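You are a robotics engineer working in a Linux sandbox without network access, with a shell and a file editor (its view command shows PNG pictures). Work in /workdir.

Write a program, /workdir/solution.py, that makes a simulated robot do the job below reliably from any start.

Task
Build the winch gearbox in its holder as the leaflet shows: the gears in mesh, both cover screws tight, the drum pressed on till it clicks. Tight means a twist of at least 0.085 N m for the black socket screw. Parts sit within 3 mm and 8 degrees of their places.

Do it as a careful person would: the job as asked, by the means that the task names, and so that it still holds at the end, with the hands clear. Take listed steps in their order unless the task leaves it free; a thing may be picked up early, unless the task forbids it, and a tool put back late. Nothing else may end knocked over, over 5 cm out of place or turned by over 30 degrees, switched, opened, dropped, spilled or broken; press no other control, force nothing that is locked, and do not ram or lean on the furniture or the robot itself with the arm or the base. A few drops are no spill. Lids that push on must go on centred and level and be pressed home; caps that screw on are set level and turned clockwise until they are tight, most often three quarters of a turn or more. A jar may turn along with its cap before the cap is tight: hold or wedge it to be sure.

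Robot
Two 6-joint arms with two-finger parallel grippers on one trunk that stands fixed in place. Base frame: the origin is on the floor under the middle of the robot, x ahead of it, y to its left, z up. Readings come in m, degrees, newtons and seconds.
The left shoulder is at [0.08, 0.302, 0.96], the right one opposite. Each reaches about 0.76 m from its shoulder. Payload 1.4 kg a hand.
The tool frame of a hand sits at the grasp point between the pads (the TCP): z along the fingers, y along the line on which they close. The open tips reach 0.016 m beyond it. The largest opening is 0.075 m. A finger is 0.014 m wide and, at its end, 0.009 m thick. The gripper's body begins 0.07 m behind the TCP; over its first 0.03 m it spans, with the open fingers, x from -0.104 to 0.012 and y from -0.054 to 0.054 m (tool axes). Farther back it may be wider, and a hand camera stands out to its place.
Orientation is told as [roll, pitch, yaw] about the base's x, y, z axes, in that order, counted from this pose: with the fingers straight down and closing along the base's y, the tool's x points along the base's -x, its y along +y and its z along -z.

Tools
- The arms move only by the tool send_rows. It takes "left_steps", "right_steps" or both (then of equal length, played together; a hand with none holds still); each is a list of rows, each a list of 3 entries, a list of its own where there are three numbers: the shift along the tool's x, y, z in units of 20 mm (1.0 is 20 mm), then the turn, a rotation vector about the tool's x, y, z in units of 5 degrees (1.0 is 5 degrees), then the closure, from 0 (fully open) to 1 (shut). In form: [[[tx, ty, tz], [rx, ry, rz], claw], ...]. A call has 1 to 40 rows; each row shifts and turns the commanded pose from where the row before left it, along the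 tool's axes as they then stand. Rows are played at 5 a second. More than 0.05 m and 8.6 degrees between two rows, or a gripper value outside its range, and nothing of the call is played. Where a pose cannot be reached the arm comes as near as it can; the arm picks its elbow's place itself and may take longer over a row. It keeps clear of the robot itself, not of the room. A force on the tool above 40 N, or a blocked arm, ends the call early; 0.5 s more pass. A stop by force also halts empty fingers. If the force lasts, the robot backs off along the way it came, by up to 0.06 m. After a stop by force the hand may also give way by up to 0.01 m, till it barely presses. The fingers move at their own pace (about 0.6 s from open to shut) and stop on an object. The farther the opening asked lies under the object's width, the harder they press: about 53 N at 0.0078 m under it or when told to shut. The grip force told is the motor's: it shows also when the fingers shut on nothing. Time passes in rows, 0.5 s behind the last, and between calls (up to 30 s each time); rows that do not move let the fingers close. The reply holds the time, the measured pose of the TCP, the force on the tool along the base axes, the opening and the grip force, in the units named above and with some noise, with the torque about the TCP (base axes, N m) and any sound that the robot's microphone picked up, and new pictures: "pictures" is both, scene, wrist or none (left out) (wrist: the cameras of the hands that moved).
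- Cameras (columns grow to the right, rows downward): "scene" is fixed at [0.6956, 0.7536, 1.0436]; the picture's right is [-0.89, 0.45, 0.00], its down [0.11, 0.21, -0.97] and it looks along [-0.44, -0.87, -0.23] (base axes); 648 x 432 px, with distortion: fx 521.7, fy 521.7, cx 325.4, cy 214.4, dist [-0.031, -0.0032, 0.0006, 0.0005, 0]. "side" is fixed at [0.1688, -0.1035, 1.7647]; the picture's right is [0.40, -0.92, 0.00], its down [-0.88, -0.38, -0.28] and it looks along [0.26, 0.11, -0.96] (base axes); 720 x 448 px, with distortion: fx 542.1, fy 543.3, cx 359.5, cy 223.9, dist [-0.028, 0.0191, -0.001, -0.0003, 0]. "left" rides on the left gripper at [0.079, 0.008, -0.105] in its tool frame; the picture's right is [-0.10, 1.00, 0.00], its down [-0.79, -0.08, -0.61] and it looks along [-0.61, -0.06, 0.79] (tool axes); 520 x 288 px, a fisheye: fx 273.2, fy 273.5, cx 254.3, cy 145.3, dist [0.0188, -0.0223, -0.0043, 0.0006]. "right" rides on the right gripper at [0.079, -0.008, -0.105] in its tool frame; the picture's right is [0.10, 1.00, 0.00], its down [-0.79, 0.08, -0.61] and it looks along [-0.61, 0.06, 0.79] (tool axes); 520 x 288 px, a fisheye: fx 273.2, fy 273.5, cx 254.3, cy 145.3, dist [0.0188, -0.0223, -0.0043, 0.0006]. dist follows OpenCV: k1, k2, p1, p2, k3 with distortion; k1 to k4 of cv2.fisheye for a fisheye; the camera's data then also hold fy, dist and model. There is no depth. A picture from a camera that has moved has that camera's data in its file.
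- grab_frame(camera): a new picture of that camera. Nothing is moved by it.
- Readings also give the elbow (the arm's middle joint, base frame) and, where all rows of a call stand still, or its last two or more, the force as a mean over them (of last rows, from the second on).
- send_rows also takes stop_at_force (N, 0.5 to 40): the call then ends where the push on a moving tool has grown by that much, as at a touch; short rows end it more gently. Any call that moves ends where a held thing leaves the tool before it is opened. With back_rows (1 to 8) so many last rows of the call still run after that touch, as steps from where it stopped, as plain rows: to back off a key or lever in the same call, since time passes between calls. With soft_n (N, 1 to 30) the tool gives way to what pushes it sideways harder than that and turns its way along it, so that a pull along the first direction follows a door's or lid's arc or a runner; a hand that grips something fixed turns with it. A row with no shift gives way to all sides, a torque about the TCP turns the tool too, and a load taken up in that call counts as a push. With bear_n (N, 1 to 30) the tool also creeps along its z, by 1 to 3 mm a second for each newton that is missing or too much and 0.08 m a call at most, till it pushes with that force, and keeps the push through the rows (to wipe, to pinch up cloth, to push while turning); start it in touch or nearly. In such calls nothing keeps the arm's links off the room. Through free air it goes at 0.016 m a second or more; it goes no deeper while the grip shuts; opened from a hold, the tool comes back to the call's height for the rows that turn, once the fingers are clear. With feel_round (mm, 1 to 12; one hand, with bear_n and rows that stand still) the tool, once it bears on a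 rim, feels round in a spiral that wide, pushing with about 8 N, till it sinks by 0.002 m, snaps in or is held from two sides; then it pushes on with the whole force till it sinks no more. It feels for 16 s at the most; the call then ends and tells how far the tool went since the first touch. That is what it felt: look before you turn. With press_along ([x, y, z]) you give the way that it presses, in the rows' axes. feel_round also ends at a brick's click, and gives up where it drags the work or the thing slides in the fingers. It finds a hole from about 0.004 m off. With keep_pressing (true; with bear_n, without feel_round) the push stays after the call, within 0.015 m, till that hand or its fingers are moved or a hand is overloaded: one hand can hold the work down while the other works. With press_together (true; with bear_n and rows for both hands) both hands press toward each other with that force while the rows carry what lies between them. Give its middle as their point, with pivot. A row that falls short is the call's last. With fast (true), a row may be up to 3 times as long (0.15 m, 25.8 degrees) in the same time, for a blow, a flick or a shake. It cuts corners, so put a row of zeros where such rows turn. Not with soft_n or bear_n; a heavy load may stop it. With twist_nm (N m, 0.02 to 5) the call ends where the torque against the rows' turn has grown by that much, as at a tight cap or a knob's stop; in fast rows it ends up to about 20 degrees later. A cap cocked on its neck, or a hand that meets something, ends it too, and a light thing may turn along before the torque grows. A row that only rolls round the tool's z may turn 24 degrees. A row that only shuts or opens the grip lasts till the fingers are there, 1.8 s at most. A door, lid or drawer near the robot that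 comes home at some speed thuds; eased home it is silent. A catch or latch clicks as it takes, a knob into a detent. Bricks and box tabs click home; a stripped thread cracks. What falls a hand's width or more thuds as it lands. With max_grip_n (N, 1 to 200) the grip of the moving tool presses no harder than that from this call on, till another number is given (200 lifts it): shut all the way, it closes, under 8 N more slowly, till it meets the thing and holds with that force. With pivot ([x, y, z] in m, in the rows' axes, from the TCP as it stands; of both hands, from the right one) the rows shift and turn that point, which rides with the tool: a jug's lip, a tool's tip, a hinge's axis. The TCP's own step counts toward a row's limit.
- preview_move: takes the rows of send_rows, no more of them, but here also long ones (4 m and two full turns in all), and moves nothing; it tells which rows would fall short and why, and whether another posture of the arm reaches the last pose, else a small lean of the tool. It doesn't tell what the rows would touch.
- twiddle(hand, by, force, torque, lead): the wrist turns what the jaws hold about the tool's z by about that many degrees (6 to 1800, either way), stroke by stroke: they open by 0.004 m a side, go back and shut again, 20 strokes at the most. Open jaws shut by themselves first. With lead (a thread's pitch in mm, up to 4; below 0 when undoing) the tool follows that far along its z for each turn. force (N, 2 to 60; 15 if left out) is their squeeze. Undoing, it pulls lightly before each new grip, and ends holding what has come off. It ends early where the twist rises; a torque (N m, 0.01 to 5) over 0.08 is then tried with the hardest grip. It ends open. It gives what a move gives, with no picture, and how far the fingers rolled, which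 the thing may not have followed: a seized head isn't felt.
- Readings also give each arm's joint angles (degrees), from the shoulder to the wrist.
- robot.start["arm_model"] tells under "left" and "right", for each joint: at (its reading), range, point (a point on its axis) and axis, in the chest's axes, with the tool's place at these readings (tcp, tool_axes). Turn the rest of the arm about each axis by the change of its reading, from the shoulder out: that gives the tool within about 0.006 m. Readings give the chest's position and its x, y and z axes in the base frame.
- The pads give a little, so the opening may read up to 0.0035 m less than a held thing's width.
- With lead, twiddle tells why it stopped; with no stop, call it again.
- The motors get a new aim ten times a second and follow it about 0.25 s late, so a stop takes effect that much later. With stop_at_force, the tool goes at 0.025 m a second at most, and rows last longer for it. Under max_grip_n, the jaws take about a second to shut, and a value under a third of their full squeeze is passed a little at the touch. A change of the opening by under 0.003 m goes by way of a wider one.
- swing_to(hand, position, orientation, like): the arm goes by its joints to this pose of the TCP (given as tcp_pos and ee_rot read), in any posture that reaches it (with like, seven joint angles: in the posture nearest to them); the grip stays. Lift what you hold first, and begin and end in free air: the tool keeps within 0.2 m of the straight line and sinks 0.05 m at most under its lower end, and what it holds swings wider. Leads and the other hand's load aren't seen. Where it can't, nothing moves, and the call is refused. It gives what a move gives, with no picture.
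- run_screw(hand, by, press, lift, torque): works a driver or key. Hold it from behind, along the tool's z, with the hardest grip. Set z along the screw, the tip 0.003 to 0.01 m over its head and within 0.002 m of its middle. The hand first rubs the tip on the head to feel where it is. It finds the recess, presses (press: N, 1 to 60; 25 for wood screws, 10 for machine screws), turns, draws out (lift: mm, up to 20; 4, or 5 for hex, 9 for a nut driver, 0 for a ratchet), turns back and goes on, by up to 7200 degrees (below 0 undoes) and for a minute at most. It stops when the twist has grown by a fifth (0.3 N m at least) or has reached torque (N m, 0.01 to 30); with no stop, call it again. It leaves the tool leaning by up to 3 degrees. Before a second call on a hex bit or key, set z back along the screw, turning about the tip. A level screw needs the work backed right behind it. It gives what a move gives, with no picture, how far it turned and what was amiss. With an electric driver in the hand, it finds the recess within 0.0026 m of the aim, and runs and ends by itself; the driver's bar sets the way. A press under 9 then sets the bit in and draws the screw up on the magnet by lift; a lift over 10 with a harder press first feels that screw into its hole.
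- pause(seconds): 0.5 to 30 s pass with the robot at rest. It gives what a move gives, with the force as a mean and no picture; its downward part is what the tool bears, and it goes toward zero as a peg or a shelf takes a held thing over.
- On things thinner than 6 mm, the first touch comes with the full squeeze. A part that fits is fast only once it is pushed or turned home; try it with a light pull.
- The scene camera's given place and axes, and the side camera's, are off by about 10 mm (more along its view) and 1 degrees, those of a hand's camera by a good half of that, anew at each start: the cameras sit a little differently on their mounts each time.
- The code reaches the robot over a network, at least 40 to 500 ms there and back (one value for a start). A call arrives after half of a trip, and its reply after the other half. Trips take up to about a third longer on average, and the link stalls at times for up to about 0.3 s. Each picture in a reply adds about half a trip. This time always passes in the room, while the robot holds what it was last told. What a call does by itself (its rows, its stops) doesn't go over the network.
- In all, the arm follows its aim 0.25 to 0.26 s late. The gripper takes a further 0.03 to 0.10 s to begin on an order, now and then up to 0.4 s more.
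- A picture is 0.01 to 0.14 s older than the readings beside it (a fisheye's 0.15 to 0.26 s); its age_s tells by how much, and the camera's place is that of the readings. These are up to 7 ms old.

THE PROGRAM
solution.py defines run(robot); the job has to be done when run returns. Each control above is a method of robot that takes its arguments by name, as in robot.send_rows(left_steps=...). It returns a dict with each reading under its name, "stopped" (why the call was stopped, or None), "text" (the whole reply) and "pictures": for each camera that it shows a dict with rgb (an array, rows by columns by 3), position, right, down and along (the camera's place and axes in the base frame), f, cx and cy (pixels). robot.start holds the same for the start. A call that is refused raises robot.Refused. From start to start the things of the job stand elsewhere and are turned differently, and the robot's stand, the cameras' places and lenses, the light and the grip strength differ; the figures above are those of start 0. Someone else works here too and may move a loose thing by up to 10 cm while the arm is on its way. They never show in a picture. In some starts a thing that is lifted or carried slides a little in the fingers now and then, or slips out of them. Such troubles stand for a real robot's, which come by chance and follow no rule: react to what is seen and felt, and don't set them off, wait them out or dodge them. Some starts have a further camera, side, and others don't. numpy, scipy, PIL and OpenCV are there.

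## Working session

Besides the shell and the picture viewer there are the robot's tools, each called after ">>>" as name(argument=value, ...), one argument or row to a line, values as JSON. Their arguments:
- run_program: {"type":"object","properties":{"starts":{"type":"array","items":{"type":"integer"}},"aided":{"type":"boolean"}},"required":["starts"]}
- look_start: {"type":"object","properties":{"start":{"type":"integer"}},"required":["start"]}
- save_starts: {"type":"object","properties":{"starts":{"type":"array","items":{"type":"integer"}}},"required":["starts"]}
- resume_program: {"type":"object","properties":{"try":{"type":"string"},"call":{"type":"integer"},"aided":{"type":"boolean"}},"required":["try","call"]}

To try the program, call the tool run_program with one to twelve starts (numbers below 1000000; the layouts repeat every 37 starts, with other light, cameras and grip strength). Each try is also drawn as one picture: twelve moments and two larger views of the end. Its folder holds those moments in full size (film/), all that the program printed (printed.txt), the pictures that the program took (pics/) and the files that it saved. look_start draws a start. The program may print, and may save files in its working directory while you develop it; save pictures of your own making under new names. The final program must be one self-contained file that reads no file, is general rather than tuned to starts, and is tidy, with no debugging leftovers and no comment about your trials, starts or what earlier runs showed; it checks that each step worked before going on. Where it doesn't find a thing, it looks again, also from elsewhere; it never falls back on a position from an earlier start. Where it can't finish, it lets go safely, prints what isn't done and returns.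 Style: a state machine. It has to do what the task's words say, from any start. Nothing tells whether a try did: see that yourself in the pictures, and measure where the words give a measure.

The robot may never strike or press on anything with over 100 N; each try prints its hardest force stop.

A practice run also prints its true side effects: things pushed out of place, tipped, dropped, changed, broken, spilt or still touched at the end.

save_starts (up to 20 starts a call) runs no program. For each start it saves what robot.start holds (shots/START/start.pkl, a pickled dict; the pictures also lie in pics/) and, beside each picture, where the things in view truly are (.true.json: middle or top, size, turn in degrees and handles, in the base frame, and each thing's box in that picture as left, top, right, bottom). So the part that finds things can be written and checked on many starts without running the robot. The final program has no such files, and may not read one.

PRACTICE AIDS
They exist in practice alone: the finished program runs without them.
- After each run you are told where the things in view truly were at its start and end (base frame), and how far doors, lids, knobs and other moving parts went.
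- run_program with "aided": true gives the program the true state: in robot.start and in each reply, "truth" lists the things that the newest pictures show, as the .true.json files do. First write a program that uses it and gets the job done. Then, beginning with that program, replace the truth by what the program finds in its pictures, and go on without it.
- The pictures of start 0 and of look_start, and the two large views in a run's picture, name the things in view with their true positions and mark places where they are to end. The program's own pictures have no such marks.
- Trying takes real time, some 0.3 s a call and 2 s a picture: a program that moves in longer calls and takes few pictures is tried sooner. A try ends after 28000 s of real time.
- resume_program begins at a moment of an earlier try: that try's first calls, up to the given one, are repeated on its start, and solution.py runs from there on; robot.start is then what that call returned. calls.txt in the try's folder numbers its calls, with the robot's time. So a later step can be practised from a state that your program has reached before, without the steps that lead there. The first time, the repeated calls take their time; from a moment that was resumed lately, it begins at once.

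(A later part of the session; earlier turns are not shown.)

```bash
cd /workdir && cat src/a_geom.py src/b_shot.py src/c_arm.py
```

```text
"""Builds the winch gearbox in its holder, in the order of the leaflet.

The hand cameras find their own place from the grid of the cutting mat, and
that corrects the arms' readings. Each part is found by its colour, measured
by its edges, carried on a path that is checked against a model of the table
top, put in by sight and touch, and looked at again before the next step.
Lengths are in metres, angles in degrees unless a name says otherwise.
"""
import collections
import copy
import functools
import itertools

import cv2
import numpy as np

MM = 0.001
TABLE = 0.740                       # height of the table top
MAT = TABLE + 0.5 * MM              # height of the cutting mat's face
GRID = 0.020                        # pitch of the lines on the mat
UP = np.array([0.0, 0.0, 1.0])
FINGERS_DOWN = np.diag([-1.0, 1.0, -1.0])
NEXT, LAST = np.array([1, 2, 0]), np.array([2, 0, 1])
HANDS = ('left', 'right')
SIDE = {'left': 1.0, 'right': -1.0}


class Trouble(Exception):
    """A step did not go as it should; the text says what was seen or felt."""


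# --------------------------------------------------------------------------
# Poses
# --------------------------------------------------------------------------

def norm(v):
    return np.sqrt(np.square(v).sum(-1))


def unit(v):
    return v / (norm(v)[..., None] + 1e-12)


def cross(a, b):
    return a.take(NEXT, -1) * b.take(LAST, -1) - a.take(LAST, -1) * b.take(NEXT, -1)


def turn(rotvec):
    return cv2.Rodrigues(np.asarray(rotvec, float))[0]


def rotvec(R):
    return cv2.Rodrigues(R)[0].ravel()


def angle_between(A, B):
    return np.degrees(np.arccos(np.clip((np.trace(A.T @ B) - 1) / 2, -1, 1)))


def wrap(angle, period=360.0):
    return (angle + period / 2) % period - period / 2


def spin(yaw):
    return turn(UP * np.radians(yaw))


def attitude(yaw, tilt, roll=0.0):
    """Tool axes: the fingers lean by tilt toward the heading yaw, and by roll to its left."""
    return spin(yaw) @ turn([np.radians(roll), 0, 0]) @ turn([0, -np.radians(tilt), 0]) @ FINGERS_DOWN


def at(xy, z):
    return np.array([xy[0], xy[1], z], float)


class Pose:
    """A frame: its origin p, and its axes as the columns of R."""

    def __init__(self, p, R=None):
        self.p = np.array(p, float)
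        self.R = np.eye(3) if R is None else np.array(R, float)

    def __matmul__(self, other):
        if isinstance(other, Pose):
            return Pose(self.p + self.R @ other.p, self.R @ other.R)
        return np.asarray(other) @ self.R.T + self.p

    def inv(self):
        return Pose(-self.R.T @ self.p, self.R.T)

    def shifted(self, shift):
        return Pose(self.p + shift, self.R)

    def nudged(self, step):
        """Turned about its origin by step[:3] (radians) and shifted by step[3:]."""
        return Pose(self.p + step[3:], turn(step[:3]) @ self.R)

    def minus(self, other):
        return np.concatenate([rotvec(self.R @ other.R.T), self.p - other.p])

    def toward(self, other, share):
        return self.nudged(other.minus(self) * share)

    @property
    def yaw(self):
        """Heading of a tool frame, told by its closing axis."""
        return np.degrees(np.arctan2(-self.R[0, 1], self.R[1, 1]))

    @property
    def tilt(self):
        return np.degrees(np.arctan2(-self.R[2, 0], -self.R[2, 2]))

    @property
    def roll(self):
        return np.degrees(np.arcsin(self.R[2, 1]))


# --------------------------------------------------------------------------
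# Pictures
# --------------------------------------------------------------------------

def sample(image, uv):
    return cv2.remap(image, uv[..., 0].astype(np.float32), uv[..., 1].astype(np.float32),
                     cv2.INTER_CUBIC, borderMode=cv2.BORDER_REPLICATE)


def disc(radius):
    return cv2.getStructuringElement(cv2.MORPH_ELLIPSE, (2 * radius + 1,) * 2)


def grown(mask, radius):
    change = cv2.dilate if radius > 0 else cv2.erode
    return change(mask.astype(np.uint8), disc(abs(radius))) > 0


def camera_pose(picture):
    u, _, v = np.linalg.svd(np.array([picture['right'], picture['down'], picture['along']]).T)
    return Pose(picture['position'], u @ v)


class Shot:
    """A picture of a hand camera, with its fisheye lens and its place."""

    def __init__(self, picture, pose):
        self.rgb = picture['rgb'].astype(np.float32)
        self.focal = np.array([picture['f'], picture.get('fy', picture['f'])])
        self.centre = np.array([picture['cx'], picture['cy']])
        self.dist = np.array(picture['dist'], float)
        self.pose = pose
        self.tool = None
        self.located = False
        self.hidden = np.zeros(self.rgb.shape[:2], bool)
        self.mat_colour = np.array([62.0, 104.0, 92.0])

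    def labels(self):
        mat = mat_mask(self.rgb) & ~self.hidden
        if mat.sum() > 3000:
            self.mat_colour = np.median(self.rgb[mat], 0)
        return colour_labels(self.rgb, self.mat_colour)

    def coloured(self, names, crop=np.s_[:]):
        return np.array([name in names for name in COLOURS])[self.labels[crop]] & ~self.hidden[crop]

    def bend(self, theta):
        k, t = self.dist, theta * theta
        return 1 + t * (k[0] + t * (k[1] + t * (k[2] + t * k[3])))

    def project(self, points):
        local = (np.asarray(points) - self.pose.p) @ self.pose.R
        r = norm(local[..., :2]) + 1e-12
        theta = np.minimum(np.arctan2(r, local[..., 2]), 1.4)
        return local[..., :2] * (theta * self.bend(theta) / r)[..., None] * self.focal + self.centre

    def rays(self, uv):
        """Directions in the camera's own axes."""
        m = (np.asarray(uv, float) - self.centre) / self.focal
        theta = r = norm(m) + 1e-12
        for _ in range(6):
            theta = r / self.bend(theta)
        return np.concatenate([m * (np.sin(theta) / r)[..., None], np.cos(theta)[..., None]], -1)

    def on_level(self, uv, z):
        d = self.rays(uv) @ self.pose.R.T
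        return self.pose.p + d * ((z - self.pose.p[2]) / np.minimum(d[..., 2], -0.02))[..., None]

    def shows(self, uv, margin=3):
        """Which pixels lie in the picture and not behind the gripper."""
        h, w = self.hidden.shape
        u, v = np.rint(uv[..., 0]).astype(int), np.rint(uv[..., 1]).astype(int)
        inside = (u >= margin) & (u < w - margin) & (v >= margin) & (v < h - margin)
        return inside & ~self.hidden[np.clip(v, 0, h - 1), np.clip(u, 0, w - 1)]

    def paint(self, solids):
        """Mask of convex solids, each given by points on it."""
        mask = np.zeros(self.hidden.shape, np.uint8)
        for points in solids:
            hull = cv2.convexHull(np.rint(self.project(points) * 8).astype(np.int32))
            cv2.fillConvexPoly(mask, hull, 1, shift=3)
        return mask > 0

    def across(self, points, tangents):
        """Pixels of points on edges, and the directions across those edges."""
        uv = self.project(points)
        along = unit(self.project(points + tangents * 1e-4) - uv)
        return uv, np.c_[along[:, 1], -along[:, 0]]

    def edges(self, uv, normals, reach, image=None, sign=0):
        """Offset along each normal to the clearest edge within reach, and its contrast."""
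        image = self.rgb if image is None else image
        t = np.arange(-reach - 1, reach + 1.01, 0.5)
        line = uv[:, None] + normals[:, None] * t[None, :, None]
        aside = np.c_[-normals[:, 1], normals[:, 0]][:, None]
        strip = sum(sample(image, line + aside * a) for a in (-0.8, 0, 0.8)) / 3
        step = (strip[:, 2:] - strip[:, :-2]).reshape(len(uv), len(t) - 2, -1)
        size = norm(step) * (step.sum(2) * np.reshape(sign, (-1, 1)) >= 0)
        i = np.argmax(size[:, 1:-1] * np.exp(-(t[2:-2] / reach) ** 2 / 2), 1) + 1
        a, b, c = (size[np.arange(len(i)), i + k] for k in (-1, 0, 1))
        peak = np.clip((a - c) / np.minimum(a - 2 * b + c, -1e-6), -1, 1) / 4
        return t[1:-1][i] + peak, b * (b >= a) * (b >= c)


def mat_mask(rgb):
    r, g, b = cv2.split(cv2.GaussianBlur(rgb, (0, 0), 1.0) + 2)
    return (g > 1.15 * r) & (g > 0.93 * b) & (g > 30) & (b > 0.55 * g)


# Colours relative to the mat's: log of red over green, log of blue over green, log of the
# brightness; then how much each of these varies.
COLOURS = {
    'mat': (0.03, 0.00, 0.00, 0.08, 0.04, 0.35),
    'table': (0.62, -0.14, 0.40, 0.07, 0.06, 0.35),
    'beech': (0.69, -0.31, 0.25, 0.06, 0.08, 0.45),
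    'glass': (0.26, 0.12, 0.12, 0.07, 0.035, 0.20),
    'white': (0.46, 0.07, 0.55, 0.07, 0.05, 0.50),
    'grey': (0.46, 0.17, -0.25, 0.07, 0.06, 0.25),
    'black': (0.30, 0.12, -1.30, 0.25, 0.15, 0.42),
    'bronze': (0.75, -0.70, -0.10, 0.13, 0.28, 0.60),
    'orange': (1.07, -0.60, 0.00, 0.12, 0.25, 0.50),
    'red': (1.45, 0.07, -0.10, 0.20, 0.10, 0.50),
    'blue': (0.05, 0.80, 0.00, 0.14, 0.15, 0.50),
    'purple': (0.69, 0.66, 0.30, 0.10, 0.17, 0.45),
}


def colour_labels(rgb, mat_colour):
    """For each pixel, the number of the likeliest of COLOURS."""
    r, g, b = cv2.split(np.log((cv2.GaussianBlur(rgb, (0, 0), 0.7) + 3) / np.float32(mat_colour + 3)))
    features = (r - g, b - g, (r + g + b) / 3)
    costs = [sum(((f - c[k]) / c[k + 3]) ** 2 + 2 * np.log(c[k + 3]) for k, f in enumerate(features))
             for c in COLOURS.values()]
    return np.argmin(costs, 0).astype(np.uint8)


def grid_points(shot):
    """Pixels on the mat's lines, and the directions across those lines."""
    on_mat = grown(mat_mask(shot.rgb) & ~shot.hidden, -3)
    on_mat[:3] = on_mat[-3:] = on_mat[:, :3] = on_mat[:, -3:] = False
    light = cv2.GaussianBlur(np.log(shot.rgb @ np.float32([0.4, 0.4, 0.2]) + 8), (0, 0), 1.1)
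    gx, gy, xx, yy, xy = (cv2.Sobel(light, cv2.CV_32F, a, b) / (8 if a + b == 1 else 4)
                          for a, b in ((1, 0), (0, 1), (2, 0), (0, 2), (1, 1)))
    half = np.hypot((xx - yy) / 2, xy)
    sharp, flat = (xx + yy) / 2 - half, (xx + yy) / 2 + half
    angle = np.arctan2(-2 * xy, yy - xx) / 2
    t = -(gx * np.cos(angle) + gy * np.sin(angle)) / np.minimum(sharp, -1e-6)
    du, dv = t * np.cos(angle), t * np.sin(angle)
    ridge = on_mat & (sharp < -0.006) & (abs(du) < 0.55) & (abs(dv) < 0.55) & (abs(flat) < -0.6 * sharp)
    weight = np.where(on_mat & (sharp < 0), sharp * sharp, 0)
    c, s = (cv2.GaussianBlur(weight * f(2 * angle), (0, 0), 1.8)[ridge] for f in (np.cos, np.sin))
    v, u = np.nonzero(ridge)
    angle = np.arctan2(s, c) / 2
    return np.c_[u + du[ridge], v + dv[ridge]], np.c_[np.cos(angle), np.sin(angle)]


def locate_on_grid(shot, sigma):
    """The camera's pose that puts the mat's lines on multiples of GRID, and its covariance.

    sigma is how far off shot.pose may be (three radians, three metres). The fit starts on a
    patch and grows from there. None if the lines do not agree on a pose.
    """
    uv, normals = grid_points(shot)
    prior = shot.pose
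    spots = shot.on_level(uv, MAT)
    run = unit(shot.on_level(uv + normals[:, ::-1] * [-1, 1], MAT) - spots)
    keep = (norm(spots - prior.p) < 0.4) & (unit(spots - prior.p)[:, 2] < -0.3) & (abs(run).max(1) > 0.93)
    if keep.sum() < 120:
        return None
    uv, normals, spots, run = uv[keep], normals[keep], spots[keep], run[keep]
    rays, axis = shot.rays(uv), (abs(run[:, 0]) > abs(run[:, 1])).astype(int)
    rows = np.arange(len(uv))
    pixel = abs((shot.on_level(uv + normals, MAT) - spots)[rows, axis]) + 1e-5
    stiffness = np.diag(1 / np.square(sigma))

    seeds = spots[::max(1, len(spots) // 60)]
    patches = norm(spots[None] - seeds[:, None]) < 0.035
    waves = np.array([(patches & (axis == k)) @ np.exp(2j * np.pi * spots[:, k] / GRID) for k in (0, 1)])
    merit = abs(waves).min(0)
    best = None
    for _ in range(5):
        seed = np.argmax(merit)
        merit[norm(seeds - seeds[seed]) < 0.04] *= 0.3
        pose = prior.shifted(at(-np.angle(waves[:, seed]) * GRID / 2 / np.pi, 0))
        away = norm(spots - seeds[seed])
        for radius in (35, 35, 45, 55, 70, 85, 100, 130, 170, 220, 500, 999, 999, 999, 999):
            d = rays @ pose.R.T
            arm = d * ((MAT - pose.p[2]) / d[:, 2])[:, None]
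            miss = wrap((pose.p + arm)[rows, axis], GRID) / pixel
            slope = np.eye(3)[axis] - np.outer(d[rows, axis] / d[:, 2], UP)
            J = np.c_[cross(arm, slope), slope] / pixel[:, None]
            scale = 0.7 if radius == 999 else np.maximum(2 * MM / pixel, 0.7)
            weight = (away < radius * MM) / (1 + (miss / scale) ** 2) ** 2
            H = (J.T * weight) @ J + stiffness
            pose = pose.nudged(-np.linalg.solve(H, J.T @ (weight * miss) + stiffness @ pose.minus(prior)))
        share = np.mean(abs(miss) < 0.7)
        if best is None or share > best[0]:
            best = share, pose, np.linalg.inv(H)
        if share > 0.8:
            break
    share, pose, covariance = best
    if share < 0.6:
        return None
    return pose.shifted(at(-np.round((pose.p - prior.p) / GRID) * GRID, 0)), covariance


# --------------------------------------------------------------------------
# The gripper's shape, in the tool frame
# --------------------------------------------------------------------------

OPENING = 0.075
TIP = 12.5 * MM                     # how far the fingertips reach beyond the TCP
BACK = 7 * MM                       # the fingers' face toward the camera
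FINGER_Z = np.array([12.5, 4.5, -3.5, -11.5, -19.5, -33.5, -48.5, -59, -72]) * MM
FINGER_THICK = np.array([2.06, 3.47, 4.92, 6.23, 9.05, 15.0, 21.2, 26, 27]) * MM
FINGER_FRONT = np.array([[7, -0.7, 12.5], [-3.5, -0.66, 12.5], [-13.85, -0.48, 2.5], [-22.5, -0.12, -7.5],
                         [-31.4, 0.54, -17.5], [-40.8, 1.2, -27.5], [-68, 2, -47], [-104, 3, -57],
                         [-104, 3, -72]]) * MM


def finger_outline(width):
    """Points and tangents on the outline of both open fingers, as their camera sees it."""
    def outer(z):
        return np.c_[np.full(len(z), BACK), np.interp(-z, -FINGER_Z, FINGER_THICK), z]

    def front(s):
        return np.array([np.interp(s, range(len(FINGER_FRONT)), c) for c in FINGER_FRONT.T]).T

    z, s = np.linspace(11, -48, 30) * MM, np.linspace(0.2, 5, 25)
    points = np.r_[outer(z), front(s), [[BACK, 0.7 * MM, TIP]] * 3] + [0, width / 2, 0]
    tangents = unit(np.r_[outer(z - MM) - outer(z + MM), front(s - 0.05) - front(s + 0.05), [[0, 1, 0]] * 3])
    return np.r_[points, points * [1, -1, 1]], np.r_[tangents, -tangents * [1, -1, 1]]


def finger_sections(width):
    """The four corners of each finger at each height of FINGER_Z."""
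    front = np.interp(-FINGER_Z, -FINGER_FRONT[1:, 2], FINGER_FRONT[1:, 0])
    one = np.array([[[x, width / 2 + y, z] for x in (BACK, f) for y in (-0.6 * MM, t)]
                    for z, t, f in zip(FINGER_Z, FINGER_THICK, front)])
    return one, one * [1, -1, 1]


def gripper_mask(shot, tool, width):
    solids = [tool @ finger[k:k + 2].reshape(-1, 3)
              for finger in finger_sections(width) for k in range(len(FINGER_Z) - 1)]
    solids += [tool @ np.array([[x, y + dy, z] for x in (0.012, -0.104) for dy in (0, 0.02)
                                for z in (-0.064, -0.09)]) for y in np.arange(-0.07, 0.06, 0.02)]
    return grown(shot.paint(solids), 2)


def camera_on_tool(pictures, nominal, width):
    """Where the camera truly sits on the tool, from the fingers' outline in its pictures."""
    points, tangents = finger_outline(width)
    shots = [Shot(picture, nominal) for picture in pictures]
    view = shots[0]
    light = np.mean([cv2.GaussianBlur(np.log(s.rgb.max(2) + 10), (0, 0), 2) for s in shots], 0)

    def contrast(shift):
        view.pose = nominal.shifted(shift)
        uv, normals = view.across(points, tangents)
        outside, inside = sample(light, np.stack([uv + 3 * normals, uv - 3 * normals]))
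        return np.clip(outside - inside, -0.4, 0.4).sum()

    steps = np.arange(-12, 13) * 2 * MM
    shifts = np.stack(np.meshgrid(steps, steps[4:-4], steps), -1).reshape(-1, 3)
    pose = nominal.shifted(max(shifts[norm(shifts) < 0.028], key=contrast))
    stiffness = np.diag(1 / np.square([0.007] * 3 + [0.008] * 3))
    for reach in (6, 4, 3, 2, 2, 2):
        view.pose = pose
        uv, normals = view.across(points, tangents)
        J = np.zeros((len(uv), 6))
        for k in range(6):
            view.pose = pose.nudged(np.eye(6)[k] * 1e-5)
            J[:, k] = ((view.project(points) - uv) * normals).sum(1) / 1e-5
        H, g = stiffness.copy(), -stiffness @ pose.minus(nominal)
        for shot in shots:
            offset, strength = shot.edges(uv, normals, reach, sign=1)
            weight = np.clip(strength / 20, 0, 1) ** 2 / (1 + (offset * 4 / reach) ** 2) * 8 / len(shots)
            H += (J.T * weight) @ J
            g += J.T @ (weight * offset)
        pose = pose.nudged(np.linalg.solve(H, g))
    return pose


# --------------------------------------------------------------------------
# The arms
# --------------------------------------------------------------------------

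UPPER_ARM, FOREARM, WRIST_LINK = 0.264, 0.2522, 0.074
WRIST_IN_TOOL = np.array([-0.044, 0.0, -0.1663])
ELBOW_CRANK = 13.76
BEAM_CORNER = np.array([0.142, 0.833])      # x and z of the front top edge of the robot's trunk
HAND_BALLS = np.array([[85, 0, -115, 38], [-12, 23, -50, 47], [-12, -23, -50, 47]]) * MM
SQUARES = np.array([[i, j, 0] for i in range(-2, 3) for j in range(-2, 3)]) * GRID


def arm_base(hand):
    return np.array([0.06, 0.3 * SIDE[hand], 0.96])


def posture(hand, pose):
    """Points on the six joint axes, those axes, and how far the pose is within reach.

    The last is a length: the least of what is left of the arm's stretch, of the room before
    the trunk and of the joints' ranges, with a degree counted as two millimetres.
    """
    base, wrist, fingers = arm_base(hand), pose @ WRIST_IN_TOOL, pose.R[:, 2]
    out = unit(at(wrist - base, 0))
    pitch = np.array([-out[1], out[0], 0.0])
    link = unit(fingers - pitch * (fingers @ pitch))
    shoulder, knuckle = base + 0.02 * out, wrist - WRIST_LINK * link
    span = norm(knuckle - shoulder)
    reach = min(span, UPPER_ARM + FOREARM - 1e-5)
    upper = (np.arctan2((knuckle - shoulder) @ out, knuckle[2] - shoulder[2])
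             - np.arccos(min(1, (UPPER_ARM ** 2 + reach ** 2 - FOREARM ** 2) / (2 * UPPER_ARM * reach))))
    bend = np.arccos((reach ** 2 - UPPER_ARM ** 2 - FOREARM ** 2) / (2 * UPPER_ARM * FOREARM))
    elbow = shoulder + UPPER_ARM * (np.sin(upper) * out + np.cos(upper) * UP)
    swivel = cross(pitch, link)
    elbow_angle = np.degrees(bend) + ELBOW_CRANK
    wrist_angle = wrap(np.degrees(np.arctan2(link @ out, link[2]) - upper) - elbow_angle)
    roll_angle = np.degrees(np.arccos(np.clip(swivel @ pose.R[:, 0], -1, 1)))
    beam = norm(np.maximum((pose @ HAND_BALLS[:, :3])[:, ::2] - BEAM_CORNER, 0)) - HAND_BALLS[:, 3]
    spare = min(UPPER_ARM + FOREARM - span, beam.min(),
                2 * MM * min(170 - elbow_angle, 88 - abs(wrist_angle), 118 - roll_angle))
    return (np.array([base, shoulder, elbow, knuckle, wrist, wrist]),
            np.array([UP, pitch, pitch, pitch, swivel, fingers]), spare)


class Correction:
    """Maps the pose that an arm reads to its true pose over the mat; learnt from pictures.

    Its terms are six joint offsets, the sag of four joints under their load, and a small
    turn and shift of the tool and a shift of the base.
    """
    MEAN = np.r_[np.zeros(6), np.radians([0.02, 0.15, 0.5, 0.4]), np.zeros(9)]
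    SIGMA = np.r_[np.radians([0.5, 0.5, 0.8, 1.6, 1.5, 1.5, 0.03, 0.12, 0.2, 0.3, 0.35, 0.35, 0.35]),
                  np.array([1.5, 1.5, 1.5, 20, 20, 2]) * MM]
    MASSES = np.array([1.0, 1.0, 0.45, 0.4, 0.7])
    SCATTER = np.diag(np.square(np.r_[np.radians([0.28] * 3), [1.0 * MM] * 3]))

    def __init__(self, hand):
        self.hand = hand
        self.terms = self.MEAN.copy()
        self.covariance = np.diag(self.SIGMA ** 2)
        self.latest = None

    def model(self, read):
        """The true pose by the terms alone, and how it changes with them."""
        points, axes, _ = posture(self.hand, read)
        centres = np.array([(points[1] + points[2]) / 2, (points[2] + points[3]) / 2,
                            0.3 * points[3] + 0.7 * points[4], points[4], read @ np.array([-0.04, 0, -0.1])])
        moments = (cross(UP, axes[1:5, None]) * (centres - points[1:5, None])).sum(2)
        loads = -9.81 * np.triu(moments) @ self.MASSES
        angles = self.terms[:6] + np.r_[0, self.terms[6:10] * loads, 0]
        pose = read @ Pose(self.terms[13:16], turn(self.terms[10:13]))
        for point, axis, angle in zip(points[::-1], axes[::-1], angles[::-1]):
            R = turn(axis * angle)
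            pose = Pose(point - R @ point, R) @ pose
        joints = np.r_[axes.T, cross(axes, pose.p - points).T]
        tool = np.kron(np.eye(2), pose.R)
        return pose.shifted(self.terms[16:]), np.c_[joints, joints[:, 1:5] * loads, tool, np.eye(6)[:, 3:]]

    def true(self, read):
        pose = self.model(read)[0]
        if self.latest is None:
            return pose
        where, rest = self.latest
        away = norm(read.p - where.p) + angle_between(read.R, where.R) * 2 * MM
        return pose.nudged(rest * np.exp(-(away / 0.06) ** 2))

    def read(self, true, rounds=4):
        """The reading at which the tool truly has this pose."""
        pose = true
        for _ in range(rounds):
            pose = pose.nudged(true.minus(self.true(pose)))
        return pose

    def doubt(self, read):
        J = self.model(read)[1]
        return J @ self.covariance @ J.T + self.SCATTER

    def learn(self, read, seen, covariance):
        """Takes in a pose that is known but for whole squares of the grid; None if it can't be."""
        pose, J = self.model(read)
        spread = J @ self.covariance @ J.T + self.SCATTER + covariance
        misses = np.array([seen.shifted(shift).minus(pose) for shift in SQUARES])
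        surprises = (misses * np.linalg.solve(spread, misses.T).T).sum(1)
        best = surprises.argmin()
        if surprises[best] > 250:
            return None
        gain = self.covariance @ J.T @ np.linalg.inv(spread * max(1, surprises[best] / 15))
        self.terms = self.terms + gain @ misses[best]
        self.covariance = self.covariance - gain @ J @ self.covariance
        seen = seen.shifted(SQUARES[best])
        self.latest = read, seen.minus(self.model(read)[0])
        return seen


class Arm:
    """One arm with its gripper and camera. All poses given to it and by it are true poses."""

    def __init__(self, robot, hand):
        self.robot, self.hand = robot, hand
        self.correction = Correction(hand)
        self.reply = robot.start
        self.aim = self.reading()
        self.claw = 0.0
        picture = robot.start['pictures'][hand]
        self.nominal = self.reading().inv() @ camera_pose(picture)
        self.nominal.p = np.array([0.079, 0.008 * SIDE[hand], -0.105])
        self.mount = None

    def value(self, name):
        return self.reply[f'{self.hand}_{name}']

    def reading(self):
        about_x, about_y, about_z = (turn(v) for v in np.diag(np.radians(self.value('ee_rot'))))
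        return Pose(self.value('tcp_pos'), about_z @ about_y @ about_x @ FINGERS_DOWN)

    @property
    def pose(self):
        return self.correction.true(self.reading())

    @property
    def width(self):
        return self.value('gripper_width')

    @property
    def force(self):
        return np.array(self.reply.get(f'{self.hand}_mean force', self.value('wrist_force')))

    def spare(self, pose, rise=0.0):
        """How far a pose is within reach, and the one so much above it."""
        read = self.correction.read(pose, 1)
        return min(posture(self.hand, read.shifted(UP * z))[2] for z in {0.0, rise})

    def rows(self, start, goal, step, swing=8.0):
        """Rows that lead straight from one commanded pose to another."""
        local = start.inv() @ goal
        twist = rotvec(local.R)
        count = int(np.ceil(max(norm(local.p) / step, np.degrees(norm(twist)) / swing, 1e-6)))
        return [[(turn(-twist * k / count) @ local.p / count / 0.02).tolist(),
                 (np.degrees(twist) / count / 5).tolist(), self.claw] for k in range(count)]

    def still(self, count):
        return [[[0, 0, 0], [0, 0, 0], self.claw]] * count

    def send(self, rows, aim=None, **options):
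        """Plays rows. aim is where they leave the command, if they all run as told."""
        for k in range(0, len(rows), 40):
            self.reply = self.robot.send_rows(**{f'{self.hand}_steps': rows[k:k + 40]}, **options)
            if self.reply['stopped']:
                break
        lost = aim is None or self.reply['stopped'] or 'out of reach' in self.reply['text']
        self.aim = self.reading() if lost else aim
        if 'left the tool' in (self.reply['stopped'] or ''):
            raise Trouble('the part has slipped out of the fingers')
        return self.reply

    def move(self, *poses, step=0.03, settle=0, **options):
        """Goes through the poses on straight lines, in free air."""
        rows, aim = [], self.aim
        for pose in poses:
            goal = self.correction.read(pose)
            rows += self.rows(aim, goal, step)
            aim = goal
        reply = self.send(rows + self.still(settle), aim, **options)
        now = self.reading()
        self.aim = self.aim.toward(now, 0.2 if norm(self.aim.p - now.p) < 4 * MM else 0.8)
        return reply

    def shift(self, way, step=2 * MM, settle=0, **options):
        """Goes on by this way from where the command stands."""
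        now = self.reading()
        true = self.correction.true(now)
        aim = self.aim.nudged(self.correction.read(true.shifted(way)).minus(now))
        return self.send(self.rows(self.aim, aim, step) + self.still(settle), aim, **options)

    def wiggle(self, point, yaws, sink=0.0, **options):
        """Turns through these angles about the upright line through a point, sinking at the start."""
        now = self.reading()
        true = self.correction.true(now)
        rows, aim = [], self.aim
        for count, yaw in enumerate(yaws, 1):
            pose = Pose(point + spin(yaw) @ (true.p - point) - UP * sink * min(1, count / 3), spin(yaw) @ true.R)
            goal = self.aim.nudged(self.correction.read(pose).minus(now))
            rows += self.rows(aim, goal, 0.01)
            aim = goal
        return self.send(rows, aim, **options)

    def trim(self, pose, within=0.5 * MM, tries=3):
        """Takes out what the joints' friction has left of the way to the pose."""
        goal = self.correction.read(pose)
        for _ in range(tries):
            miss = goal.minus(self.reading())
            if norm(miss[3:]) < within and norm(miss[:3]) < np.radians(0.7):
                break
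            aim = self.aim.nudged(miss * np.r_[[0.5] * 3, [0.8] * 3])
            self.send(self.rows(self.aim, aim, 0.01), aim)
            self.aim = aim

    def set_opening(self, width, **options):
        self.claw = float(np.clip(1 - width / OPENING, 0, 1))
        return self.send(self.still(2), self.aim, **options)

    def snap(self):
        return self.robot.grab_frame(camera=self.hand)['pictures'][self.hand]

    def look(self, picture=None):
        """A picture with the camera's true pose. What it tells is learnt by the correction."""
        picture = picture or self.snap()
        read = camera_pose(picture) @ self.nominal.inv()
        tool = self.correction.true(read)
        shot = Shot(picture, tool @ self.mount)
        shot.hidden = gripper_mask(shot, tool, self.width)
        lever = np.eye(6)
        lever[3:, :3] = cross(np.eye(3), shot.pose.p - tool.p).T
        doubt = lever @ self.correction.doubt(read) @ lever.T
        found = locate_on_grid(shot, 2.5 * np.sqrt(np.diag(doubt)))
        back = np.linalg.inv(lever)
        seen = found and self.correction.learn(read, found[0] @ self.mount.inv(), back @ found[1] @ back.T)
        shot.located = seen is not None
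        shot.tool = seen or tool
        shot.pose = shot.tool @ self.mount
        return shot
```

```bash
cd /workdir && cat src/d_shapes.py src/e_relief.py
```

```text
# --------------------------------------------------------------------------
# The shapes of the parts, and fitting them to pictures
# --------------------------------------------------------------------------

CORNERS = np.array([[-1, -1], [-1, 1], [1, 1], [1, -1]])


def ring(radius, z, count=24, centre=(0.0, 0.0)):
    """Points and tangents on a level circle."""
    a = np.arange(count) * 2 * np.pi / count
    return (at(centre, z) + radius * np.c_[np.cos(a), np.sin(a), 0 * a], np.c_[-np.sin(a), np.cos(a), 0 * a])


def line(a, b, count=8):
    """Points and tangents on a straight edge, without its ends."""
    a, b = np.array(a, float), np.array(b, float)
    return a + (b - a) * np.linspace(0.1, 0.9, count)[:, None], np.tile(unit(b - a), (count, 1))


def box(half, low, high, centre=(0.0, 0.0)):
    """The corners of an upright box."""
    return np.array([at(centre + corner * half, z) for corner in CORNERS for z in (low, high)])


def joined(edges):
    return np.concatenate([e[0] for e in edges]), np.concatenate([e[1] for e in edges])


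class Round:
    """A part that is round about its upright axis, given in millimetres from its foot.

    steps are its cylinders (radius, bottom, top); teeth reach beyond those named in toothed.
    """

    def __init__(self, steps, bore=0.0, toothed=()):
        self.steps = np.array(steps, float) * MM
        self.bore = bore * MM
        self.outer = self.steps.copy()
        self.outer[list(toothed), 0] += 1.5 * MM
        self.height = self.steps[-1, 2]
        self.radius = self.outer[:, 0].max()

    def outline(self, eye):
        """The edges seen from eye, all in the part's own frame."""
        edges = [ring(self.bore, self.height)] if self.bore else []
        for r, low, high in self.steps:
            edges += [ring(r, z, 24 if r < 0.012 else 48) for z in (low, high)]
            for side in (-1, 1):
                a = np.arctan2(eye[1], eye[0]) + side * np.arccos(r / max(r, norm(eye[:2])))
                flank = r * np.array([np.cos(a), np.sin(a)])
                edges.append(line(at(flank, low), at(flank, high), 1 + int((high - low) / (1.2 * MM))))
        points, tangents = joined(edges)
        d = eye - points
        seen = np.ones(len(points), bool)
        for r, low, high in self.steps:
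            t0, t1 = np.sort([(z - points[:, 2]) / d[:, 2] for z in (low + 0.05 * MM, high - 0.05 * MM)], 0)
            t0 = np.maximum(t0, 0)
            t = np.clip(-(points * d)[:, :2].sum(1) / (norm(d[:, :2]) ** 2 + 1e-12), t0, t1)
            seen &= (t1 <= t0) | (norm((points + t[:, None] * d)[:, :2]) > r - 0.05 * MM)
        return points[seen], tangents[seen]

    def solids(self):
        """Points on each of its cylinders."""
        return [np.r_[ring(r, low)[0], ring(r, high)[0]] for r, low, high in self.outer]

    def skin(self):
        return np.concatenate(self.solids() + [np.zeros((1, 3))])


# The case, in a frame on the table under its middle; its length runs along y.
CASE_HALF = np.array([27, 66]) * MM
FLOOR, POST_TOP = 16 * MM, 42 * MM
POST_HALF, POST_SPAN = 14 * MM, np.array([51, 65]) * MM
IN, MID, OUT = 38 * MM, 8 * MM, -22 * MM
SCREW_HOLES = (58 * MM, -58 * MM)
CASE_SOLIDS = [box(CASE_HALF, 4 * MM, FLOOR)] + [
    box((POST_HALF, np.ptp(POST_SPAN) / 2), FLOOR, POST_TOP, (0, s * POST_SPAN.mean())) for s in (-1, 1)]
HOLDER = box((37 * MM, 87 * MM), 0, 12 * MM)

# The block with the shafts and the key, and the cover's rest, in frames of the same kind.
BLOCK_HALF, BLOCK_TOP, HOLE_FLOOR = np.array([26, 104]) * MM, 24 * MM, 8 * MM
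BLOCK_HOLES, KEY_HOLE = np.array([85, 51, 17, -17, -51]) * MM, -85 * MM
BLOCK = box(BLOCK_HALF, 0, BLOCK_TOP)
KEY_HANDLE = box((34 * MM, 8 * MM), 78 * MM, 94 * MM, (0, KEY_HOLE))
REST_TOP = 10 * MM
REST_BARS = [box((32 * MM, 5 * MM), 0, REST_TOP, (0, y)) for y in (-43 * MM, 43 * MM)]


class Cover:
    """The clear plate, in a frame under its middle with the case's axes."""
    height = 6 * MM
    radius = norm(CASE_HALF)

    def outline(self, eye):
        edges = [ring(3.3 * MM, self.height, 12, (0, y)) for y in (IN, MID, OUT) + SCREW_HOLES]
        for a, b in zip(CORNERS * CASE_HALF, np.roll(CORNERS, 1, 0) * CASE_HALF):
            facing = (eye[:2] - a) @ (a + b) > 0
            edges.append(line(at(a, self.height * (not facing)), at(b, self.height * (not facing)),
                              int(norm(a - b) / (2.5 * MM))))
        return joined(edges)

    def solids(self):
        return [box(CASE_HALF, 0, self.height)]

    def skin(self):
        return np.array([at(CASE_HALF * (x, y), 0) for x in np.linspace(-1, 1, 5) for y in np.linspace(-1, 1, 11)])


SHAPES = {
    'bush': Round([(5.7, 0, 8), (8.4, 8, 13.5)], bore=3.1),
    'short shaft': Round([(3, 0, 43)]),
    'long shaft': Round([(3, 0, 58)]),
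    'spacer': Round([(5.5, 0, 9)], bore=3.2),
    'orange gear': Round([(22.5, 0, 9), (7.5, 9, 18)], bore=3.1, toothed=(0, 1)),
    'pinion': Round([(7.5, 0, 9), (5.4, 9, 18)], bore=3.0, toothed=(0,)),
    'blue gear': Round([(22.5, 0, 9)], bore=3.1, toothed=(0,)),
    'cover': Cover(),
    'screw': Round([(2.8, 0, 10), (4.8, 10, 16)]),
    'drum': Round([(15, 0, 2), (8.5, 2, 20), (15, 20, 22)]),
}


def case_outline(eye):
    w = CASE_HALF[0]
    edges = [ring(6 * MM, FLOOR, centre=(0, y)) for y in (IN, MID, OUT)]
    edges += [ring(2.75 * MM, POST_TOP, 16, (0, y)) for y in SCREW_HOLES]
    for s in (-1, 1):
        edges.append(line([s * w, -0.05, FLOOR], [s * w, 0.05, FLOOR], 30))
        for y in POST_SPAN * s:
            edges.append(line([-POST_HALF, y, POST_TOP], [POST_HALF, y, POST_TOP], 12))
        for x in (-POST_HALF, POST_HALF):
            edges.append(line([x, s * POST_SPAN[0], POST_TOP], [x, s * POST_SPAN[1], POST_TOP]))
    return joined(edges)


def block_outline(eye):
    corners = [at(corner * BLOCK_HALF, BLOCK_TOP) for corner in CORNERS]
    edges = [line(a, b, int(norm(a - b) / (4 * MM))) for a, b in zip(corners, np.roll(corners, 1, 0))]
    return joined(edges + [ring(3.3 * MM, BLOCK_TOP, 12, (0, y)) for y in BLOCK_HOLES])


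def above(shape, level):
    """The outline of a shape without what lies under a level of its own frame."""
    def outline(eye):
        points, tangents = shape.outline(eye)
        return points[points[:, 2] >= level], tangents[points[:, 2] >= level]
    return outline


def freedom(turns=(0, 0, 0), shifts=(0, 0, 0), axes=np.eye(3)):
    """Covariance of a pose that may be off by these degrees and millimetres along the axes."""
    B = np.kron(np.eye(2), axes)
    return B @ np.diag(np.square(np.r_[np.radians(turns), np.array(shifts) * MM] + 1e-6)) @ B.T


def align(shot, outline, pose, covariance, search=0):
    """The pose that lays an outline on the picture's edges, and the share of it found there.

    With search, the best of the shifts up to that many sigmas is taken as the start.
    """
    def edges_at(pose):
        points, tangents = outline(pose.inv() @ shot.pose.p)
        points = pose @ points
        uv, normals = shot.across(points, tangents @ pose.R.T)
        seen = shot.shows(uv)
        points, uv, normals = points[seen], uv[seen], normals[seen]
        slope = np.array([((shot.project(points + d * 1e-5) - uv) * normals).sum(1) for d in np.eye(3)]).T / 1e-5
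        return uv, normals, np.c_[cross(points - pose.p, slope), slope]

    prior, stiffness = pose, np.linalg.inv(covariance)
    uv, normals, J = edges_at(pose)
    if len(uv) < 12:
        return pose, 0.0
    if search:
        pose = pose.shifted(best_shift(shot, pose, outline, covariance[3:, 3:] * search ** 2))
    for reach in (3, 2, 1.5, 1.5):
        uv, normals, J = edges_at(pose)
        if len(uv) < 12:
            return pose, 0.0
        offset, contrast = shot.edges(uv, normals, reach)
        weight = 4 * np.clip(contrast / 12, 0, 1) ** 2 / (1 + (offset * 3 / reach) ** 2) ** 2
        H = (J.T * weight) @ J + stiffness
        pose = pose.nudged(np.linalg.solve(H, J.T @ (weight * offset) - stiffness @ pose.minus(prior)))
    return pose, float(np.mean((abs(offset) < 0.7) * np.clip(contrast / 10, 0, 1)))


def best_shift(shot, pose, outline, spread):
    """The shift within the ellipsoid spread at which the outline meets the most contrast."""
    points, tangents = outline(pose.inv() @ shot.pose.p)
    points = pose @ points
    normals = shot.across(points, tangents @ pose.R.T)[1]
    sizes, axes = np.linalg.eigh(spread)
    pixel = norm(pose.p - shot.pose.p) / shot.focal[0]
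    counts = np.minimum(np.ceil(np.sqrt(sizes[1:]) / pixel / 1.2), 14).astype(int)
    grid = np.stack(np.meshgrid(*(np.linspace(-1, 1, 2 * n + 1) for n in counts)), -1).reshape(-1, 2)
    grid = grid[norm(grid) <= 1]
    shifts = (grid * np.sqrt(sizes[1:])) @ axes[:, 1:].T
    uv = shot.project(points + shifts[:, None])
    contrast = norm(sample(shot.rgb, uv + normals) - sample(shot.rgb, uv - normals))
    merit = (np.sqrt(np.minimum(contrast, 60)) * shot.shows(uv)).mean(1)
    return shifts[np.argmax(merit * (1 - 0.1 * norm(grid) ** 2))]
# --------------------------------------------------------------------------
# Room for the gripper
# --------------------------------------------------------------------------

# What each finger touches with: boxes of (lower end, upper end, front, thickness), tool frame.
FINGER_BOXES = np.array([[15.8, 4.3, -6.5, 9.3], [4.3, -11.2, -33, 10.3], [-11.2, -13.4, -33, 16],
                         [-13.4, -33, -54, 18.3], [-33, -47, -83, 24], [-47, -70, -104, 27]]) * MM
HEEL = np.array([7.5, 0, 15.8]) * MM        # the fingertips' corner toward the camera
TOE = np.array([-6.5, 0, 15.8]) * MM        # and the one away from it
BODY_BOXES = np.array([[[-104, -54, -100], [12, 54, -70]], [[-80, -36, -200], [-8, 36, -100]],
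                       [[0, -14, -135], [80, 14, -112]], [[68, -24, -142], [95, 24, -100]],
                       [[95, -24, -142], [110, 24, -112]]]) * MM


def box_skin(low, high, step):
    """Points on the faces of a box."""
    counts = np.ceil((np.array(high) - low) / step).astype(int) + 1
    index = np.indices(counts).reshape(3, -1).T
    index = index[((index == 0) | (index == counts - 1)).any(1)]
    return low + index * (np.array(high) - low) / (counts - 1)


@functools.lru_cache(maxsize=None)
def gripper_skin(width):
    """Points on the gripper at this opening."""
    half = width / 2
    finger = [box_skin([front, half, top], [HEEL[0], half + thick, end], 4 * MM if end > -0.02 else 7 * MM)
              for end, top, front, thick in FINGER_BOXES]
    finger = np.concatenate(finger)
    return np.concatenate([finger, finger * [1, -1, 1]] + [box_skin(*b, 9 * MM) for b in BODY_BOXES])


@functools.lru_cache(maxsize=None)
def headroom(width):
    """The room that each point of gripper_skin is to keep under it."""
    return np.interp(-gripper_skin(width)[:, 2], np.array([-5, -4, 30, 70]) * MM, np.array([0, 1.5, 3, 8]) * MM)


def tips_at(point, R):
    """The tool's pose with the fingertips' lowest corner level with point, and their pads over it."""
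    tilt = Pose(point, R).tilt
    corner, ahead = (HEEL, 1) if tilt > -1 else (TOE, -1)
    return Pose(point + cross(UP, R[:, 1]) * ahead * np.interp(abs(tilt), (0, 20), (6.5, 4)) * MM - R @ corner, R)


class Relief:
    """The height of everything on the table, in cells of a millimetre."""
    CORNER, SIZE = np.array([0.0, -0.55]), (900, 1150)
    MARGINS = (1, 2, 3, 5, 8, 12)

    def __init__(self, ground, solids):
        """ground is a coarser map of heights in millimetres; solids are sets of points."""
        heights = cv2.resize(ground, self.SIZE[::-1], interpolation=cv2.INTER_NEAREST)
        layer = np.zeros_like(heights)
        for points in sorted(solids, key=lambda points: points[:, 2].max()):
            cells = np.rint((points[:, :2] - self.CORNER)[:, ::-1] / MM * 8).astype(np.int32)
            cv2.fillConvexPoly(layer, cv2.convexHull(cells), round((points[:, 2].max() - TABLE) / MM), shift=3)
        self.layers = {m: cv2.dilate(np.maximum(heights, layer), disc(m)) for m in self.MARGINS}

    def under(self, points, margin):
        cells = np.rint((points[..., :2] - self.CORNER) / MM).astype(int)
        rows, columns = (np.clip(cells[..., k], 0, self.SIZE[k] - 1) for k in (0, 1))
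        return TABLE + self.layers[margin][rows, columns] * MM

    def room(self, pose, *widths):
        """Millimetres that the gripper has to its sides at this pose, at each opening; 0 if none."""
        points = pose @ np.concatenate([gripper_skin(w) for w in widths])
        points[:, 2] -= np.concatenate([headroom(w) for w in widths])
        room = 0
        for margin in self.MARGINS:
            if (points[:, 2] < self.under(points, margin)).any():
                break
            room = margin
        return room

    def lift(self, points):
        """How far the points have to rise to pass over everything."""
        return (self.under(points, self.MARGINS[-1]) - points[..., 2]).max()

    def seen(self, eye, points):
        """The share of the points to which the eye has a clear line."""
        way = np.arange(6, 90, 3)[:, None, None] * MM
        lines = points + unit(eye - points) * way
        return np.mean((lines[..., 2] > self.under(lines, 1) - MM).all(0))
```

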